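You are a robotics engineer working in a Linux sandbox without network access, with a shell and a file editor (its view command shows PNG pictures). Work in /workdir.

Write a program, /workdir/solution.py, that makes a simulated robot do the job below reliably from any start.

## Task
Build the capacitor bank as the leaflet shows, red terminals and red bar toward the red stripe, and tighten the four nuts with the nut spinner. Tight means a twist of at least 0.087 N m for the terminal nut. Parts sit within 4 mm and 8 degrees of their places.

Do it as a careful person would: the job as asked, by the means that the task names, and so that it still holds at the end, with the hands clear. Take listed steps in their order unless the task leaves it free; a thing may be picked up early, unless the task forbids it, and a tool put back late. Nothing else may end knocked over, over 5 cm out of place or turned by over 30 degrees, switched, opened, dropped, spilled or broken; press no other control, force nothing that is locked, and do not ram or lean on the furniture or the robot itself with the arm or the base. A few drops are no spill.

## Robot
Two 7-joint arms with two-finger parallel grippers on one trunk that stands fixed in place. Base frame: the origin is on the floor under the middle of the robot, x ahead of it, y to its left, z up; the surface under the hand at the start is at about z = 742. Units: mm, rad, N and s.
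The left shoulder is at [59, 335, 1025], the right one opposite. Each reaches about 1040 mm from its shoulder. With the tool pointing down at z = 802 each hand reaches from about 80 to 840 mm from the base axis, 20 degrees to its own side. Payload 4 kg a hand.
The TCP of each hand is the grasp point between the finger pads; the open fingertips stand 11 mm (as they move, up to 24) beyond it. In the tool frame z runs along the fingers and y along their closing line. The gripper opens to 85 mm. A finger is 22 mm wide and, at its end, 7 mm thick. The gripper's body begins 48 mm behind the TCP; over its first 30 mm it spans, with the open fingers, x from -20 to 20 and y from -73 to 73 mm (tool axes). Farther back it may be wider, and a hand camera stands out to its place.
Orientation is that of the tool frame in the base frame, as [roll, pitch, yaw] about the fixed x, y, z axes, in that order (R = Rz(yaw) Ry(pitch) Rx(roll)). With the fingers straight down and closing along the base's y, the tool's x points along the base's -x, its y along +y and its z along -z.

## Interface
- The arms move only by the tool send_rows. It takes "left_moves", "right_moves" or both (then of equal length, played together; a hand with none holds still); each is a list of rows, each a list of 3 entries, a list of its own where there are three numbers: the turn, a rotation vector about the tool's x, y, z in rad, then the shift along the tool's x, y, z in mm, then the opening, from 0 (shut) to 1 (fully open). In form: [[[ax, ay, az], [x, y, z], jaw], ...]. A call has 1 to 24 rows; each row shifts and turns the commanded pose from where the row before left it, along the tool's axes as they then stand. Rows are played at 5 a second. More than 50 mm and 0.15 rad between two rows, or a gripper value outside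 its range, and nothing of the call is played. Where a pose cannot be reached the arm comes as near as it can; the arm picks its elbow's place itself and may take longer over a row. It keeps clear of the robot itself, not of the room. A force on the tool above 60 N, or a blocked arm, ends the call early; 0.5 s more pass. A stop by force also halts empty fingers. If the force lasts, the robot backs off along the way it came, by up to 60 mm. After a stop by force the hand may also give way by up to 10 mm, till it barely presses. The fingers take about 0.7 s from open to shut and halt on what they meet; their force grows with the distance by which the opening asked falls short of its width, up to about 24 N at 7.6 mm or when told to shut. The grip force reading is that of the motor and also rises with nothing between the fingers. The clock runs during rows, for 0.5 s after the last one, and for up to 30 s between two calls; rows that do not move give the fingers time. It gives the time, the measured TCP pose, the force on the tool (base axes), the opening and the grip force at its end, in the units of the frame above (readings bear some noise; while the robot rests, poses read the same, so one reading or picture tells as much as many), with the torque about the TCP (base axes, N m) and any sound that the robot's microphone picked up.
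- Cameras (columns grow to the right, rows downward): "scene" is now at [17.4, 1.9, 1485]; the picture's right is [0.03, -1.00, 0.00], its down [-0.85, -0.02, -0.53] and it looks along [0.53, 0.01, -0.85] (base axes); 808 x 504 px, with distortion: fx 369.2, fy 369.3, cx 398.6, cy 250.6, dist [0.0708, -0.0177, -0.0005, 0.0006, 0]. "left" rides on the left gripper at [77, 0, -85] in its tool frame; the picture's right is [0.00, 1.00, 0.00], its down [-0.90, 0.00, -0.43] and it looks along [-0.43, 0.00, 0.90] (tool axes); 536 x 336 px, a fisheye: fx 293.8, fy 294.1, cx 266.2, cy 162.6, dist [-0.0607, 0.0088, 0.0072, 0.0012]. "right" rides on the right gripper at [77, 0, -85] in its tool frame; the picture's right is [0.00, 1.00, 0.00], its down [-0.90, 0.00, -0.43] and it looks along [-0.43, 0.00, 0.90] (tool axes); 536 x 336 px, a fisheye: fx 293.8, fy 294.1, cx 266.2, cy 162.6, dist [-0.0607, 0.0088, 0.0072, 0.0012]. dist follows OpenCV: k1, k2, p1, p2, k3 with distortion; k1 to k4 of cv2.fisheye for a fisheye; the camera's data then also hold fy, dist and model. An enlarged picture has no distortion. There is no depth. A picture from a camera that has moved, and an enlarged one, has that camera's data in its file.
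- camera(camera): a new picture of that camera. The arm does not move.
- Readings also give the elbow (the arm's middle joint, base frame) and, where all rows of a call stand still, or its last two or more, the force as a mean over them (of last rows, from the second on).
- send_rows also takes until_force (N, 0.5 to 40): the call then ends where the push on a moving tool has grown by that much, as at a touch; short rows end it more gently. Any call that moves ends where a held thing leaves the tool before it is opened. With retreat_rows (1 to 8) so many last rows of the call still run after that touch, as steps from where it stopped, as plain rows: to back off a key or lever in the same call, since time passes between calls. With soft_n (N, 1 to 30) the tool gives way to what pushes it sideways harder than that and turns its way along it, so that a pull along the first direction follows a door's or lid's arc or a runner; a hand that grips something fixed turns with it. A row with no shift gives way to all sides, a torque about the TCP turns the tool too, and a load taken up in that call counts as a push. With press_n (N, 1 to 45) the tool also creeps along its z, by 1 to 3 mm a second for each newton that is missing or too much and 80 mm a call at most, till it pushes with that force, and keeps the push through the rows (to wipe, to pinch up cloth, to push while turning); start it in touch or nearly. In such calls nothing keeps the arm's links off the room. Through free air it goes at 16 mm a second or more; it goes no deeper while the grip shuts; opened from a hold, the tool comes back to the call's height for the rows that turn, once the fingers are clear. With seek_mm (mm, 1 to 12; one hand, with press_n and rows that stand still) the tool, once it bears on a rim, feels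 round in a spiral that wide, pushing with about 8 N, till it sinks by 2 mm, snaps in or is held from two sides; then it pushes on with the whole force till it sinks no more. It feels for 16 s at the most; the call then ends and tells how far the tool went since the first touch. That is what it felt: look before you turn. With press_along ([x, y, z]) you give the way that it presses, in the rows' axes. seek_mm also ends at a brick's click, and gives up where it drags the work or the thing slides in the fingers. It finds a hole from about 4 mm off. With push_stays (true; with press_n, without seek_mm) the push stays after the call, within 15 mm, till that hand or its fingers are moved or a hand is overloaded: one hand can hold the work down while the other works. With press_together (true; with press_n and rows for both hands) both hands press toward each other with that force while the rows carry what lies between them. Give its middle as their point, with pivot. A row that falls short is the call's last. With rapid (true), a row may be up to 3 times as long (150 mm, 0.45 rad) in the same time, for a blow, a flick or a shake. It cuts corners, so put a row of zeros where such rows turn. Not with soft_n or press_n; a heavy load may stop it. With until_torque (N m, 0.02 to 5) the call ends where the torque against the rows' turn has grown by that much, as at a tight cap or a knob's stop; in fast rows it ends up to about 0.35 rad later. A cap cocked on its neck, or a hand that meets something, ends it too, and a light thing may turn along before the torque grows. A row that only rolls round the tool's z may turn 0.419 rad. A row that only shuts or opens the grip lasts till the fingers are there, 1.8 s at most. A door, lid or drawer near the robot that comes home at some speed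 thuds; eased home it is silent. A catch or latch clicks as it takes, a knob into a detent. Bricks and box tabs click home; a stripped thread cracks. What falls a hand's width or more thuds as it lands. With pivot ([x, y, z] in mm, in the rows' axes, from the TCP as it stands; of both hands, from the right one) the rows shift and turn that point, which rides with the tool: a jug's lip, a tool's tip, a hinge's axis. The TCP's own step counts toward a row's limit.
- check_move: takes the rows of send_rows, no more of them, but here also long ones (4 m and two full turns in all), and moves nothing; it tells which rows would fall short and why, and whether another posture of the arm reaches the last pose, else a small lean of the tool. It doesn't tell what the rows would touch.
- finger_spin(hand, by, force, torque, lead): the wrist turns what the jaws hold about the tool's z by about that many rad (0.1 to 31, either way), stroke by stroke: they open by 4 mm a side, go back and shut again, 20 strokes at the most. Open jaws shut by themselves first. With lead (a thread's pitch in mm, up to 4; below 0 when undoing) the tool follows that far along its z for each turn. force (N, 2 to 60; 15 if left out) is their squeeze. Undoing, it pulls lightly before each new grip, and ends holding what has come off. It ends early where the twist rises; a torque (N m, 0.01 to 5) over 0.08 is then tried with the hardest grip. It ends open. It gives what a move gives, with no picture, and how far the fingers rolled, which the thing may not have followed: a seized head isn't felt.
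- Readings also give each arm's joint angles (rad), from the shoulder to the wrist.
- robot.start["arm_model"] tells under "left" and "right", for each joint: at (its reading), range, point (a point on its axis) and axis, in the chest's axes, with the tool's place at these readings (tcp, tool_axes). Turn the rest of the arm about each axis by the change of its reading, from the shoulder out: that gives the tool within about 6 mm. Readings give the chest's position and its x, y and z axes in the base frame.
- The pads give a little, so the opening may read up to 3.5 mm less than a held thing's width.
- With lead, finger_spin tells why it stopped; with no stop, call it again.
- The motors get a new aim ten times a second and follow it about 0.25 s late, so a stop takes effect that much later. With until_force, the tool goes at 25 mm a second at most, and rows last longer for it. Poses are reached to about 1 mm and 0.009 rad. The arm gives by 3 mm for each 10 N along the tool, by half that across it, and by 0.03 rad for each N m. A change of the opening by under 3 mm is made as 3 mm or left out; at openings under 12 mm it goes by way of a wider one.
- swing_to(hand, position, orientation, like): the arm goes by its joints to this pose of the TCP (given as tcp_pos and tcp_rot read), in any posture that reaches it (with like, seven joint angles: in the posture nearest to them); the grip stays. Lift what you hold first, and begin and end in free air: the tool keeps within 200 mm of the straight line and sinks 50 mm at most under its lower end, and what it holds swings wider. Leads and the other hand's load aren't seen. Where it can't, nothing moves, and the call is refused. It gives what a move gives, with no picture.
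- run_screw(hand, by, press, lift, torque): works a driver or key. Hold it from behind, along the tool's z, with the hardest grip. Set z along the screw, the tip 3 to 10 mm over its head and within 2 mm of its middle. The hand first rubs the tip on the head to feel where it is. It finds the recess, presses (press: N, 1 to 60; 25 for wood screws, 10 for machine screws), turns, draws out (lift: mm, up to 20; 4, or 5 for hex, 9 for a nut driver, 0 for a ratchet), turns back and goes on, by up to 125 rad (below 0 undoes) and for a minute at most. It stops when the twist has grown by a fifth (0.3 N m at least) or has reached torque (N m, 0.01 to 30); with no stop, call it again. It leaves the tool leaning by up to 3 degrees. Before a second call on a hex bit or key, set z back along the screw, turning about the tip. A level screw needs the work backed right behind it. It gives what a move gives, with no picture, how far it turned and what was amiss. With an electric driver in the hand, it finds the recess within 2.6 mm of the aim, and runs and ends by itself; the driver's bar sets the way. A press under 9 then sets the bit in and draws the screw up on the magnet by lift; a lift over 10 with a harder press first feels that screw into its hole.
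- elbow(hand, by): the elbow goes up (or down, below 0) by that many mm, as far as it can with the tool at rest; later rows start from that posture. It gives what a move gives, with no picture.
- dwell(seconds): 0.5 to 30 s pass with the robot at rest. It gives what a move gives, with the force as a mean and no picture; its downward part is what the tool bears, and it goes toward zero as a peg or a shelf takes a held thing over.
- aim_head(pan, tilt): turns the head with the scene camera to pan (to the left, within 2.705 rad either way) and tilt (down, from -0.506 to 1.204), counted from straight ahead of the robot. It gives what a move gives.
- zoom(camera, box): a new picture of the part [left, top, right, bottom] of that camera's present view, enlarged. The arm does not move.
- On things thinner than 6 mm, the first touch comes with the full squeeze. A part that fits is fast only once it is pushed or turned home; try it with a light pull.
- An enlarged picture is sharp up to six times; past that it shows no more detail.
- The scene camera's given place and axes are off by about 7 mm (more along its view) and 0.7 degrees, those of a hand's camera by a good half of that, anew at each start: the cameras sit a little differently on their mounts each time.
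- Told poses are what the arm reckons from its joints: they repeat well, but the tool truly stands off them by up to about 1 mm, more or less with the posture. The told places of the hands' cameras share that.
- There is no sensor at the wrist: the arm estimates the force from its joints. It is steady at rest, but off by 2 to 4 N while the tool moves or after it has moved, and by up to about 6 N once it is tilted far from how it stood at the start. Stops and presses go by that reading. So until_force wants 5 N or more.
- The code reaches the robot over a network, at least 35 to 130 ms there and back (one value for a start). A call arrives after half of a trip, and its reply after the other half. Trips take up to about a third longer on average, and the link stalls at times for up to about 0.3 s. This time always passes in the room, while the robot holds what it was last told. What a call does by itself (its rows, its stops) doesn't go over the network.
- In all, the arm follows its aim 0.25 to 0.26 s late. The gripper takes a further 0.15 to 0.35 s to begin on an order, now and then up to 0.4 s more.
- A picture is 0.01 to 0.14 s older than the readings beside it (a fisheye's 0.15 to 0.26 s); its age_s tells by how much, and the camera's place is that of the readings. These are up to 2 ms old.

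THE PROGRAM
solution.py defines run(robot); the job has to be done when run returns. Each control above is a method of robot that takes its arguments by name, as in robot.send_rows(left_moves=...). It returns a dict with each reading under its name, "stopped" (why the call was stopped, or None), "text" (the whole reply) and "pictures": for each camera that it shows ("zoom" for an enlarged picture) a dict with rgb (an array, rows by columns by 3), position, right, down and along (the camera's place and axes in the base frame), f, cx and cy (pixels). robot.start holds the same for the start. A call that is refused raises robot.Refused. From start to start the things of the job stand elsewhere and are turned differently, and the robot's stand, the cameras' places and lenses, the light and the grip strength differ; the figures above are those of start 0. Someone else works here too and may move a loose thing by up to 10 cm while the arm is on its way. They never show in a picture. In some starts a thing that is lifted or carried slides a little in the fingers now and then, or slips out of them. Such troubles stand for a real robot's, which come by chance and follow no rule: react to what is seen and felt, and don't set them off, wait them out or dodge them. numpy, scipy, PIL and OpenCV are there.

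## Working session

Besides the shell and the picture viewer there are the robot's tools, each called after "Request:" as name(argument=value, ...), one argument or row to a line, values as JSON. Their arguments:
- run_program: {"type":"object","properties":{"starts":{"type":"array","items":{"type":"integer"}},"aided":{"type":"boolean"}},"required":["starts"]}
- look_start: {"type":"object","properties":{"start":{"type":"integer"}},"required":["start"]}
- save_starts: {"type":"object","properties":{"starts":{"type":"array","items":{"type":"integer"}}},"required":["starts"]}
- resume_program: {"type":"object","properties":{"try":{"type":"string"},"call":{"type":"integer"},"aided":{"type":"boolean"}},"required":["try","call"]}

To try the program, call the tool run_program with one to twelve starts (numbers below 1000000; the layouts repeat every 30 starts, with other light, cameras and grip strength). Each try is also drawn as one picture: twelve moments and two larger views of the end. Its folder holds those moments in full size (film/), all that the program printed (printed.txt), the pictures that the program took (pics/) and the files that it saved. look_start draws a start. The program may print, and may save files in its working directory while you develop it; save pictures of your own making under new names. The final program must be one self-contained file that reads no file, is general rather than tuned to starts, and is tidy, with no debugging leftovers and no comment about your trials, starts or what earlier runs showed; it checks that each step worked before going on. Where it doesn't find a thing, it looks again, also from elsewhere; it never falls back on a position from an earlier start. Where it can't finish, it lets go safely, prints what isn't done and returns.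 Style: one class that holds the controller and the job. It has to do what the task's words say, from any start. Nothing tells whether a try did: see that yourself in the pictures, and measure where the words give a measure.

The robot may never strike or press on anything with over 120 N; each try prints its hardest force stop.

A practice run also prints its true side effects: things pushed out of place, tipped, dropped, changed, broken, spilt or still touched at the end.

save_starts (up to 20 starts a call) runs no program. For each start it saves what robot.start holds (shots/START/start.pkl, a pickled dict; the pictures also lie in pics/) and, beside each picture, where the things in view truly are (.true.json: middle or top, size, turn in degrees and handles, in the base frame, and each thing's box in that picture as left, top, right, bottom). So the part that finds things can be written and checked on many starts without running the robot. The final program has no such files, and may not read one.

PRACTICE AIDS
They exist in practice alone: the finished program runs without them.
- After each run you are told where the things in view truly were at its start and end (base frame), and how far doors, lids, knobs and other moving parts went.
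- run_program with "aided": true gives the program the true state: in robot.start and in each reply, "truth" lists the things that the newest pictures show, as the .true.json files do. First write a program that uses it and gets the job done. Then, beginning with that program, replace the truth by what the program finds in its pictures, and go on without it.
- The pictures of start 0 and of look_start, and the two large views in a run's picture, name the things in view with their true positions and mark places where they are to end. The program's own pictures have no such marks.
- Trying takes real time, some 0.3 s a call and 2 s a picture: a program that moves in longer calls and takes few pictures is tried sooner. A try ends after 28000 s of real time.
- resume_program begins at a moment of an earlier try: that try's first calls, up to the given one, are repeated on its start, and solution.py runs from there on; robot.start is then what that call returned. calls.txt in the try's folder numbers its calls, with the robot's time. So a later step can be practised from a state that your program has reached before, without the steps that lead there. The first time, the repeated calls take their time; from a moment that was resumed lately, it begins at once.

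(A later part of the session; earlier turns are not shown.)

```bash
cd /workdir && sed -n 1,520p src/main.py
```

```text
"""Builds the capacitor bank from its leaflet and tightens the four nuts with the nut spinner."""
from collections import Counter, namedtuple

import cv2
import numpy as np
from numpy.linalg import inv, norm
from scipy.spatial.transform import Rotation

# The robot and the table, in mm. ACROSS is how far a hand may go to the other side while the other arm is parked.
HANDS = ("left", "right")
SIDE = {"left": 1, "right": -1}
SHOULDER = {"left": np.array([59.0, 335.0, 1025.0]), "right": np.array([59.0, -335.0, 1025.0])}
ACROSS = {"left": 240.0, "right": 170.0}
UPPER_ARM, FOREARM, WRIST_TO_TCP = 420.8, 314.4, 309.0
LEAST_SPAN, MOST_SPAN, MOST_ROLL = 246.0, 725.0, 2.95
FULL_OPENING = 85.0
TABLE = 742.0
CRUISE, PARKED = TABLE + 210, TABLE + 438
MAT = np.array([0.52, 1.0, 1.06], np.float32)

# The parts, in mm. A part's frame lies in the middle of its underside; the plate's stripe is toward its -y.
# The spinner's frame lies on its axis in the yellow collar, with x toward the socket.
RINGS = (-31.0, 31.0)
ROWS = (-11.0, 11.0)
PEGS = (-63.0, -21.0, 21.0, 63.0)
PLATE_TOP, CAN_TOP, COLLAR_TOP, STUD_TOP = 5.0, 80.0, 85.3, 96.0
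HOLDER_TOP, PEG_TOP, NUT_HEIGHT, BAR_THICKNESS = 8.0, 16.0, 4.8, 2.7
BAR_TOP = PLATE_TOP + COLLAR_TOP + BAR_THICKNESS
TAB_TIP = (0.0, -5.2, 27.2)
SPINNER_TIP = (134.3, 0.0, 0.0)
LEAFLET_LEAN = 0.472
BARS = ("red bar", "blue bar")
CAPACITORS = ("capacitor 1", "capacitor 2")
STUDS = {"nut 1": (RINGS[0], ROWS[0]), "nut 2": (RINGS[1], ROWS[1]), "nut 3": (RINGS[1], ROWS[0]), "nut 4": (RINGS[0], ROWS[1])}
LOOSE = ("leaflet", "holder", "spinner", "barrier") + BARS + CAPACITORS

# For each kind of part: how high over its seat it first meets the bank, and how much wider the fingers open to leave it.
SEATING = {"capacitor": (25, 12), "barrier": (16, 7), "red bar": (10.7, 7), "blue bar": (10.7, 7)}

# A stroke's turn (five flats and half the socket's play) and the wrist's roll at its start; the push, in N, that keeps
# the bank from turning on the mat; and the twist to reach: 0.087 N m, the socket's friction and a margin for the noise.
STROKE, WOUND_ROLL = np.radians(314), 2.8
PUSH, TIGHT = 11, 0.22

# The turn that takes a nut from its stud's tip down to the bar (at 1 mm a turn), and the one back to the middle of the socket's play.
THREAD, SLACK = 6 * 2 * np.pi, 0.16

# A grasp: the tool's frame in the thing's frame, the thing's width there, the opening to come with, and how much
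# worse it is than the best grasp. A hold: what a hand has, its frame in the tool's frame, and its width.
# A way: the hand and grasp to take a thing with, and the tool's pose at the place where it is to go.
Grasp = namedtuple("Grasp", "frame width opening drawback")
Hold = namedtuple("Hold", "name frame width")
Way = namedtuple("Way", "hand grasp goal")


# Geometry

def frame(position=(0, 0, 0), turn=(0, 0, 0)):
    """The 4 x 4 frame with that origin and rotation vector, or a stack of them."""
    result = np.zeros(np.shape(position)[:-1] + (4, 4))
    result[..., :3, :3] = Rotation.from_rotvec(turn).as_matrix()
    result[..., :3, 3] = position
    result[..., 3, 3] = 1
    return result


def flat(x, y, z, yaw=0.0):
    return frame((x, y, z), (0, 0, yaw))


def downward(x, y, z, yaw):
    """A tool frame with the fingers straight down and its x axis toward yaw."""
    return flat(x, y, z, yaw) @ frame(turn=(np.pi, 0, 0))


def lifted(pose, by):
    return frame((0, 0, by)) @ pose


def backed(tool, by):
    return tool @ frame((0, 0, -by))


def turn_of(pose):
    return Rotation.from_matrix(pose[:3, :3]).as_rotvec()


def yaw_of(pose):
    return np.arctan2(pose[1, 0], pose[0, 0])


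def apart(first, second):
    """The distance between two frames, seen from above."""
    return norm((first - second)[:2, 3])


def between(start, goal, step, turn):
    """Poses along the straight way from start to goal, at most step mm and turn rad from each other."""
    shift, spin = goal[:3, 3] - start[:3, 3], turn_of(inv(start) @ goal)
    count = int(max(1, np.ceil(norm(shift) / step), np.ceil(norm(spin) / turn)))
    return [frame(shift * part) @ start @ frame(turn=spin * part) for part in np.arange(1, count + 1) / count]


def wrap(angle):
    return (angle + np.pi) % (2 * np.pi) - np.pi


def place(pose, points):
    return np.asarray(points, float) @ pose[:3, :3].T + pose[:3, 3]


def grid(xs, ys, zs):
    return np.array([(x, y, z) for x in xs for y in ys for z in zs], float)


def shares(count):
    """The middles of about count equal shares of the span from 0 to 1."""
    return (np.arange(round(count)) + 0.5) / max(1, round(count))


def contour(x, y, half_x, half_y, corner, z, spacing=2.0):
    """Points round a level rectangle with rounded corners (or a circle), and their outward normals."""
    points, normals = [], []
    for quarter in range(4):
        axes = flat(0, 0, 0, quarter * np.pi / 2)[:3, :3]
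        out, across = (half_x, half_y) if quarter % 2 == 0 else (half_y, half_x)
        for part in shares(2 * (across - corner) / spacing):
            points.append(axes @ (out, (2 * part - 1) * (across - corner), 0))
            normals.append(axes[:, 0])
        for angle in shares(corner * np.pi / 2 / spacing) * np.pi / 2:
            normals.append(axes @ (np.cos(angle), np.sin(angle), 0))
            points.append(axes @ (out - corner, across - corner, 0) + corner * normals[-1])
    return np.array(points) + (x, y, z), np.array(normals)


def circle(x, y, radius, z, spacing=2.0):
    return contour(x, y, radius, radius, radius, z, spacing)


def solid_points(solids):
    """Points spread through solids, each given as (x, y, half length, half width, bottom, top, corner radius)."""
    points = []
    for x, y, half_x, half_y, bottom, top, corner in solids:
        xs, ys = np.linspace(-half_x, half_x, 12 if half_y < 4 else 5), np.linspace(-half_y, half_y, 2 + int(half_y / 6))
        box = grid(xs, ys, np.linspace(bottom, top, 4))
        core = np.clip(box, (corner - half_x, corner - half_y, bottom), (half_x - corner, half_y - corner, top))
        rim = (box - core) * corner / np.maximum(norm(box - core, axis=1, keepdims=True), corner + 1e-9)
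        points.append(core + rim + (x, y, 0))
    return np.vstack(points)


def clearance(points, pose, solids):
    """How far each point is from the solids of a thing in that pose; below zero inside them."""
    local = place(inv(pose), points)
    nearest = np.full(local.shape[:-1], np.inf)
    for x, y, half_x, half_y, bottom, top, corner in solids:
        beyond = abs(local[..., :2] - (x, y)) - (half_x - corner, half_y - corner)
        aside = norm(np.maximum(beyond, 0), axis=-1) + np.minimum(beyond.max(axis=-1), 0) - corner
        over = np.maximum(bottom - local[..., 2], local[..., 2] - top)
        distance = np.hypot(np.maximum(aside, 0), np.maximum(over, 0)) + np.minimum(np.maximum(aside, over), 0)
        nearest = np.minimum(nearest, distance)
    return nearest


# The robot's shape

MOUNT = frame((77, 0, -85), (0, -0.4447, 0)) @ flat(0, 0, 0, np.pi / 2)


def other_hand(hand):
    return HANDS[hand == "left"]


def bearing(hand, position):
    """Distance and direction of a position from the hand's shoulder, seen from above."""
    x, y = position[:2] - SHOULDER[hand][:2]
    return np.hypot(x, y), np.arctan2(y, x)


def reach(height):
    """How far from its shoulder a downward hand gets at that height."""
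    return np.sqrt(MOST_SPAN ** 2 - (height + WRIST_TO_TCP - SHOULDER["left"][2]) ** 2)


def roll_of(hand, tool):
    """The wrist's roll in that downward pose; at zero the camera is on the far side."""
    return wrap(yaw_of(tool) - bearing(hand, tool[:3, 3])[1])


def above(hand, position, height, roll):
    """The reachable downward pose at that height that is nearest to position."""
    own_side = np.array([position[0], SIDE[hand] * max(SIDE[hand] * position[1], -ACROSS[hand])])
    distance, direction = bearing(hand, own_side)
    x, y = SHOULDER[hand][:2] + np.clip(distance, 250, reach(height)) * np.array([np.cos(direction), np.sin(direction)])
    return downward(x, y, height, direction + roll)


def rolled(hand, point, roll, tip):
    """The downward pose with that roll of the wrist in which tip, given in the tool's frame, is at point."""
    return downward(*point, bearing(hand, point)[1] + roll) @ frame(-tip)


def posture(hand, tool):
    """With the elbow straight up: the span from shoulder to wrist, and the arm's direction, lean and bend."""
    wrist = place(tool, (0, 0, -WRIST_TO_TCP))
    distance, direction = bearing(hand, wrist)
    span = norm(wrist - SHOULDER[hand])
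    bend = np.arccos(np.clip((span ** 2 - UPPER_ARM ** 2 - FOREARM ** 2) / (2 * UPPER_ARM * FOREARM), -1, 1))
    lean = np.arctan2(distance, wrist[2] - SHOULDER[hand][2]) - np.arctan2(FOREARM * np.sin(bend), UPPER_ARM + FOREARM * np.cos(bend))
    return span, direction, lean, bend


def ease_of(hand, tool):
    """How well the arm gets to that pose and back from it: below zero it does not, and one is as good as it gets."""
    span, direction, lean, bend = posture(hand, tool)
    forearm = (flat(0, 0, 0, direction) @ frame(turn=(0, lean + bend, 0)))[:3, 2]
    tilt = np.arccos(np.clip(-tool[2, 2], -1, 1))
    return min(1, (MOST_SPAN - posture(hand, backed(tool, 30))[0]) / 40, (span - LEAST_SPAN) / 20,
               (2.0 - np.arccos(np.clip(forearm @ tool[:3, 2], -1, 1))) / 0.15,
               (MOST_ROLL - 0.5 * tilt - abs(roll_of(hand, tool))) / 0.4, (ACROSS[hand] + SIDE[hand] * tool[1, 3]) / 25)


def fingertip(opening):
    """How far the fingertips stand beyond the TCP."""
    return np.sqrt(57 ** 2 - (opening / 2 - 6.3) ** 2) - 33


def gripper_solids(opening):
    """The gripper in its tool frame: body, wrist, camera and, from the fifth on, the fingers."""
    inner, tip = opening / 2, fingertip(opening)
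    solids = [(0, 0, 20, min(73, 63 + inner / 3), -78, -48, 0), (0, 0, 45, 45, -200, -78, 45), (55, 0, 15, 45, -150, -120, 0),
              (84, 0, 18, 22, -120, -78, 0), (0, 0, 20, min(73, inner + 50), -50, tip - 52, 0)]
    for side in (-1, 1):
        solids += [(0, side * (inner + 3.5), 11, 3.5, tip - 37.5, tip, 0),
                   (0, side * (inner + 9.5), 8, 3, tip - 37.5, tip - 6, 0),
                   (0, side * (inner + 15), 14, 15, tip - 52, tip - 37.5, 0)]
    return solids


# The things: their shapes, and how they are taken. A fallen part has a level frame on the table under it.

BAR_SOLIDS = [(0, 0, 41, 7, 0, BAR_THICKNESS, 2), (0, -5.2, 8.5, 1.2, 0, 26.5, 0)]
FALLEN_BAR_SOLIDS = [(1, 0, 4, 41, 0, 14, 0), (14, 0, 12.5, 8.5, 0, 10, 0)]

SOLIDS = {
    "plate": [(0, 0, 75, 42, 0, PLATE_TOP, 0)] + [(x, 0, 29.5, 29.5, 0, 27, 29.5) for x in RINGS],
    "capacitor": [(0, 0, 24.5, 24.5, 0, CAN_TOP, 24.5)] + [(0, y, 5.9, 5.9, CAN_TOP, COLLAR_TOP, 5.9) for y in ROWS]
                 + [(0, y, 3, 3, COLLAR_TOP, STUD_TOP, 3) for y in ROWS],
    "barrier": [(0, 0, 46, 23, 0, 2.5, 3), (0, 0, 45, 1.25, 0, 10, 0), (0, 0, 15, 1.25, 0, 22, 0)],
    "red bar": BAR_SOLIDS,
    "blue bar": BAR_SOLIDS,
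    "holder": [(0, 0, 80, 18, 0, HOLDER_TOP, 0)] + [(x, 0, 4, 4, HOLDER_TOP, PEG_TOP, 4) for x in PEGS],
    "nut": [(0, 0, 5.4, 5.4, 0, NUT_HEIGHT, 5.4)],
    "stud": [(0, 0, 3, 3, -10, 0, 3)],
    "spinner": [(-42.5, 0, 52.5, 15, -15, 15, 10), (125, 0, 8, 4, -4, 4, 0), (60, 0, 50, 1.3, -1.3, 1.3, 0)],
    "leaflet": [(0, 50, 210, 50, 0, 297, 0)],
    "fallen capacitor": [(0, 0, 40, 25, 0, 50, 0), (48, 0, 8, 14, 11, 39, 0)],
    "fallen barrier": [(0, 0, 46, 18, 0, 32, 0)],
    "fallen red bar": FALLEN_BAR_SOLIDS,
    "fallen blue bar": FALLEN_BAR_SOLIDS,
    "fallen nut": [(0, 0, 5.8, 5.8, 0, 10, 5.8)],
}


def grasp_at(tips, yaw, width, opening, drawback=0.0, tilt=(0, 0), aside=0.0):
    """The grasp with that point between the fingertips, aside from their middle; yaw and tilt are in degrees."""
    tool = downward(*tips, np.radians(yaw)) @ frame(turn=np.radians([*tilt, 0])) @ frame((-aside, 0, -fingertip(width)))
    return Grasp(tool, width, opening, drawback)


def grasps_at(tips, yaws, width, opening, drawback=0.0):
    """Grasps from straight above and, for places at the ends of the reach, with a small lean."""
    return [grasp_at(tips, yaw, width, opening, drawback + abs(lean) / 35, (0, lean)) for lean in (0, 10, -10) for yaw in yaws]


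def pinches(opening):
    """Grasps of a nut from all sides, by the fingers' middle or nearer their edges."""
    return [grasp_at((0, 0, 2.3), yaw, 10, opening, abs(aside) / 14, aside=aside) for aside in range(-9, 10, 3) for yaw in range(0, 360, 10)]


BAR_GRASPS = grasps_at((0, -5.2, 13), (0, 180), 2.5, 16) + grasps_at((0, -5.2, 14), (90, -90), 18.5, 30, 0.35)
FALLEN_BAR_GRASPS = [grasp_at((17, 0, 2.6), 0, 19, 32, tilt=(0, -10))]

# A nut is held a little aside, so that on one side the fingers' corners clear the nut next to it in the bank.
NUT_ASIDE = 1.7
GRASPS = {
    "capacitor": grasps_at((0, 0, 54), (0, 180), 50, 70) + grasps_at((0, 0, 54), (25, -25, 155, -155), 50, 70, 0.1)
                 + grasps_at((0, 0, 54), (55, -55, 90, -90, 125, -125), 50, 70, 0.3),
    "barrier": grasps_at((0, 0, 5.5), (0, 180), 2.5, 20) + grasps_at((0, 0, 12.5), (90, -90), 30, 44, 0.35),
    "red bar": BAR_GRASPS,
    "blue bar": BAR_GRASPS,
    "nut": [grasp_at((0, 0, 1.1), yaw, 10, 18, aside=aside) for aside in (-NUT_ASIDE, NUT_ASIDE) for yaw in range(30, 360, 60)],
    "spinner": [grasp_at((0, 0, -10), 0, 27, 50)],
    "fallen capacitor": [grasp_at((-2.7, 0, 16.2), 0, 50, 68, tilt=(0, -28))],
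    "fallen barrier": [grasp_at((0, 10.5, 24), yaw, 2.5, 18, tilt=(tilt, 0)) for yaw, tilt in ((0, -50), (180, 50))],
    "fallen red bar": FALLEN_BAR_GRASPS,
    "fallen blue bar": FALLEN_BAR_GRASPS,
    "fallen nut": pinches(20),
}

# A nut on its edge ends up held across its rim or by its faces. Makeshift grasps only serve to get a thing out of a tight spot.
EDGE_GRASPS = [grasp_at((0, 0, 2), 0, 10, 20), grasp_at((0, 0, 2), 90, NUT_HEIGHT, 20)]
MAKESHIFT_BAR_GRASPS = [grasp_at((1.3, y, 4), yaw, BAR_THICKNESS, 16) for y in (-28, 28) for yaw in (90, -90)]
MAKESHIFT_GRASPS = {
    "nut": pinches(14),
    "fallen nut": pinches(14),
    "spinner": [grasp_at((x, 0, -10), yaw, 28, 46) for x in (0, -40, -70) for yaw in (0, 180)],
    "fallen capacitor": [grasp_at((x, 0, 17), yaw, 50, 60) for x in (-25, 0, 25) for yaw in (0, 180)],
    "fallen red bar": MAKESHIFT_BAR_GRASPS,
    "fallen blue bar": MAKESHIFT_BAR_GRASPS,
}
DRIVING_GRASPS = [Grasp(frame((-48, 0, 0), (0, np.pi / 2, 0)) @ flat(0, 0, 0, turn), 29.5, 56, 0) for turn in (np.pi / 2, -np.pi / 2)]

# How things lie on the table, if not level, and how a fallen part is turned and held to leave it standing.
LYING = {"spinner": frame((0, 0, 13.3), (0, 0.038, 0)), "leaflet": frame(turn=(-LEAFLET_LEAN, 0, 0))}
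RIGHTED = {
    "fallen capacitor": frame((0, 0, 40), np.radians([0, -90, 0])) @ frame((0, 0, -25)),
    "fallen barrier": frame((0, 0, 27), np.radians([100, 0, 0])) @ frame((0, -10.5, -24)),
    "fallen red bar": frame((0, 0, 22), np.radians([0, -72, 0])) @ frame((-17, 0, -2.6)),
    "fallen blue bar": frame((0, 0, 22), np.radians([0, -72, 0])) @ frame((-17, 0, -2.6)),
    "fallen nut": frame((0, 0, 18), np.radians([0, -50, 0])) @ frame((0, 0, -2)),
}


def kind_of(name):
    return name.rstrip(" 1234")


def lying(kind):
    return LYING.get(kind, np.eye(4))


def top_of(kind):
    return max(solid[5] for solid in SOLIDS[kind])


def radius_of(kind):
    return norm(solid_points(SOLIDS[kind])[:, :2], axis=1).max()


def ways_to(kind, poses, grasps=GRASPS):
    """All ways of bringing a thing of that kind into one of these poses."""
    return [Way(hand, grasp, pose @ grasp.frame) for hand in HANDS for grasp in grasps.get(kind, ()) for pose in poses]


def middle_of(kind, pose):
    """The point to look at when a thing is measured."""
    return place(pose, {"capacitor": (0, 0, CAN_TOP), "spinner": (20, 0, 0)}.get(kind, (0, 0, 0)))


# The things' colours, by which they are found

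def ramp(value, low, high):
    return np.clip((value - low) / (high - low), 0, 1)


def colour_maps(rgb):
    """How well each pixel fits each colour; rgb is scaled so that the mat reads as MAT."""
    red, green, blue = cv2.split(cv2.GaussianBlur(rgb, (0, 0), 0.9))
    total = red + green + blue + 0.25
    warm, yellow, light = (red - (green + blue) / 2) / total, (green - blue) / total, total / 2.83
    neutral = ramp(abs(warm - 0.02), 0.13, 0.08) * ramp(abs(yellow - 0.02), 0.10, 0.06)
    maps = {
        "blue": ramp(yellow, -0.07, -0.13),
        "red": ramp(warm - 1.5 * yellow, 0.15, 0.28),
        "reddish": ramp(warm - 1.5 * yellow, 0.02, 0.08) * ramp(warm, 0.03, 0.09),
        "tan": ramp(warm, 0.05, 0.11) * ramp(yellow, 0.03, 0.07) * ramp(yellow, 0.27, 0.21),
        "yellow": ramp(yellow, 0.14, 0.20),
        "grey": neutral * ramp(yellow, 0.06, 0.03),
        "light": neutral * ramp(light, 0.9, 1.25),
        "dark": neutral * ramp(light, 1.15, 0.85),
    }
    maps["mat"] = ramp(warm, -0.06, -0.12) * (1 - maps["blue"])
    maps["ground"] = np.maximum(maps["mat"], ramp(warm, 0.04, 0.09) * ramp(yellow, 0.02, 0.05))
    maps.update({"not " + colour: 1 - maps[colour] for colour in ("mat", "light")})
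    maps["any"] = np.full_like(light, 0.5)
    return maps


def on_leaflet(xs, heights):
    return grid(xs, [0], heights) @ np.array([[1, 0, 0], [0, 0, 0], [0, np.tan(LEAFLET_LEAN), 1]])


def on_fallen_barrier(xs, ys):
    return place(frame((0, 0, 16.7), (np.radians(40), 0, 0)), grid(xs, ys, [0]))


def bar_patches(colour):
    return [(colour, grid([-17, -12, -6, 0, 6, 12, 17], [-2, 3], [3]), 1.5),
            ("tan", grid([-38, -24, 24, 38], [-3, 3], [3]), 1),
            ("not mat", grid([-6, 0, 6], [-5.2], [15, 24]), 0.7),
            ("mat", contour(0, 0, 45, 11, 2, 1, 9)[0], 0.7)]


def fallen_bar_patches(colour):
    return [(colour, grid([7, 10, 13], [-6, 0, 6], [5]), 1.5),
            ("tan", grid([18, 21, 24], [-6, 6], [2]), 1.5),
            ("not mat", grid([1.3], [-39, -30, -20, 20, 30, 39], [12]), 1.5),
            ("mat", np.vstack([grid([16, 23], [-11.5, 11.5], [1]), grid([29.5], [-5, 5], [1])]), 1),
            ("mat", np.vstack([grid([-7, 10], [-35, -20, 20, 35], [7]), grid([1.3], [-45, 45], [7])]), 1)]


# What each kind of thing looks like: (colour, points in the level frame under it, weight).
PATCHES = {
    "plate": [("grey", np.vstack([grid([-69, 69], [-25, -8, 8, 25], [5]), grid([-55, -25, 0, 25, 55], [36], [5])]), 1),
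              ("reddish", grid(np.arange(-45, 46, 10), [-36.5], [5]), 1),
              ("mat", contour(0, 0, 80, 47, 2, 2, 18)[0], 1)],
    "capacitor": [("reddish", circle(0, 0, 22.3, 80, 9)[0], 1),
                  ("dark", np.vstack([grid([-14, 14], [-3, 3, 9], [80]), grid([-9, 9], [2], [80])]), 1),
                  ("red", circle(0, -11, 7.8, 80, 4)[0], 0.7),
                  ("not mat", grid([0], [0], [35, 45, 55]), 0.5),
                  ("mat", circle(0, 0, 33, 45, 12)[0], 0.7)],
    "barrier": [("light", np.vstack([grid([-42, -19, 0, 19, 42], [-19, -9, 9, 19], [3]), grid([-31, 31], [-20, 20], [3])]), 1.5),
                ("not light", grid([-33, -29, 29, 33], [-11, 11], [2]), 1),
                ("mat", contour(0, 0, 50, 27, 2, 1, 12)[0], 1)],
    "red bar": bar_patches("red"),
    "blue bar": bar_patches("blue"),
    "holder": [("tan", grid([-76, -52, -42, -32, -10, 0, 10, 32, 42, 52, 76], [-13, 13], [8]), 2),
               ("mat", contour(0, 0, 85, 24, 2, 4, 16)[0], 1)],
    "nut": [("grey", circle(0, 0, 4.2, 5, 2)[0], 1), ("ground", circle(0, 0, 9.5, 3, 3)[0], 2)],
    "spinner": [("yellow", grid([-90, -84], [-8, 8], [17]), 1),
                ("dark", grid([-65, -52, -39, -26], [-9, 0, 9], [17]), 1),
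                ("yellow", grid([-5, 3], [-7, 0, 7], [17]), 1),
                ("not mat", grid(np.arange(25, 130, 10), [0], [12]), 1),
                ("mat", grid(np.arange(25, 100, 12), [-8, 8], [12]), 1)],
    "leaflet": [("light", np.vstack([on_leaflet(np.arange(-195, 196, 30), [8]), on_leaflet([-204, 204], [30, 60, 90])]), 2),
                ("not light", on_leaflet([-45, -15, 15, 90, 135, 180], [55]), 1),
                ("mat", grid(np.arange(-195, 196, 30), [-8], [0]), 1),
                ("not light", on_leaflet([-218, 218], [10, 25, 40]), 0.4)],
    "fallen capacitor": [("reddish", np.vstack([grid([-36, -12, 12, 36], [-22, 22], [32]), grid([-36, -12, 12, 36], [-10, 10], [47])]), 2),
                         ("not mat", grid([46, 50], [-12, -8, -4, 0, 4, 8, 12], [25]), 0.4),
                         ("mat", grid([-47], [-12, 0, 12], [25]), 0.7),
                         ("mat", np.vstack([grid([-30, 0, 30], [-29, 29], [25]), grid([47], [-21, 21], [25])]), 1)],
    "fallen barrier": [("light", on_fallen_barrier([-43, -20, 0, 20, 43], [-20, 0, 20]), 2),
                       ("not light", on_fallen_barrier([-34, -28, 28, 34], [-11, 11]), 1),
                       ("not light", np.vstack([on_fallen_barrier([-49, 49], [-20, 0, 20]), on_fallen_barrier([-35, 0, 35], [-27, 27])]), 2)],
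    "fallen red bar": fallen_bar_patches("red"),
    "fallen blue bar": fallen_bar_patches("blue"),
    "fallen nut": [("grey", grid([-1.2, 1.2], [-1.2, 1.2], [10]), 1), ("ground", circle(0, 0, 8.5, 5, 3)[0], 2)],
}


def project(view, points):
    seen = place(inv(view["camera"]), points)
    return seen[..., :2] / np.maximum(seen[..., 2:], 1.0) * view["f"] + view["centre"]


def sample(image, pixels, border=cv2.BORDER_REPLICATE):
    return cv2.remap(image, pixels.astype(np.float32), None, cv2.INTER_LINEAR, borderMode=border, borderValue=0.2)


def rise_between(before, after, middle):
    """How many mm the things round middle have risen from one picture to the next."""
    points = middle + grid(range(-25, 26), range(-25, 26), [0])[None]
    seen = sample(before["smooth"], project(before, points))
    return np.argmin([abs(sample(after["smooth"], project(after, points + (0, 0, rise))) - seen).mean() for rise in range(14)])


def search(view, kind, low, high, height, count=1, cell=2.0):
    """The places between the corners low and high where a thing of that kind, lying at that height, fits the picture best.

    Returns pairs of a score from 0 to 1 and a frame, the best first.
    """
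    patches = PATCHES[kind]
    pad = int(max(norm(points[:, :2], axis=1).max() for _, points, _ in patches) / cell) + 2
    xs, ys = (start + cell * np.arange(-pad, (end - start) // cell + pad) for start, end in zip(low, high))
    rows, columns = len(xs) - 2 * pad, len(ys) - 2 * pad
    plane = np.stack(np.meshgrid(xs, ys, [height], indexing="ij"), axis=-1)[:, :, 0]
    layers = {(colour, z): sample(view["maps"][colour], project(view, plane + (0, 0, z)), cv2.BORDER_CONSTANT)
              for colour, points, _ in patches for z in set(points[:, 2])}
    yaws = np.arange(-120, -59, 2) if kind == "leaflet" else [0] if "nut" in kind else np.arange(-180, 180, 4)
    best, best_yaw = np.zeros((rows, columns)), np.zeros((rows, columns))
    for yaw in np.radians(yaws):
        total = 0
        for colour, points, weight in patches:
            cells = np.rint(place(flat(0, 0, 0, yaw), points)[:, :2] / cell).astype(int) + pad
            found = sum(layers[colour, z][i:i + rows, j:j + columns] for (i, j), z in zip(cells, points[:, 2]))
            total = total + weight * np.log(0.02 + found / len(points))
        score = np.exp(total / sum(weight for _, _, weight in patches))
        best_yaw[score > best] = yaw
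        best = np.maximum(best, score)
    places = []
    for _ in range(count):
        i, j = np.unravel_index(best.argmax(), best.shape)
        places.append((best[i, j], flat(xs[i + pad], ys[j + pad], height, best_yaw[i, j]) @ lying(kind)))
        best[np.hypot(*np.ogrid[-i:rows - i, -j:columns - j]) * cell < min(35, 1.3 * radius_of(kind))] = 0
    return places


# The things' edges, by which they are measured

def level_edge(outline, inside, outside="any", keep=slice(None)):
    """An edge to look for: its points, their tangents and outward normals, and the colours on its two sides."""
    points, normals = outline[0][keep], outline[1][keep]
    return points, np.cross((0, 0, 1), normals), normals, inside, outside


def facing(outline, eye):
    return np.sum((eye - outline[0]) * outline[1], axis=1) > 0


def far_edge(outline, eye, inside, outside="any"):
    return level_edge(outline, inside, outside, ~facing(outline, eye))


def slab_edge(outline, thickness, eye, inside, outside="any", keep=slice(None)):
    """The border of a flat piece: the foot of the sides that face the eye, and the top of the others."""
    points = outline[0] + np.outer(~facing(outline, eye), (0, 0, thickness))
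    return level_edge((points, outline[1]), inside, outside, keep)


def hole(outline):
    return outline[0], -outline[1]


def flanks(centres, axis, radius, eye, inside, outside="any"):
    """The two side lines of a round rod as the eye sees them."""
    toward = np.cross(axis, np.cross(eye - centres, axis))
    distance = norm(toward, axis=1, keepdims=True)
    toward, cosine = toward / distance, np.minimum(np.reshape(radius, (-1, 1)) / distance, 1)
```

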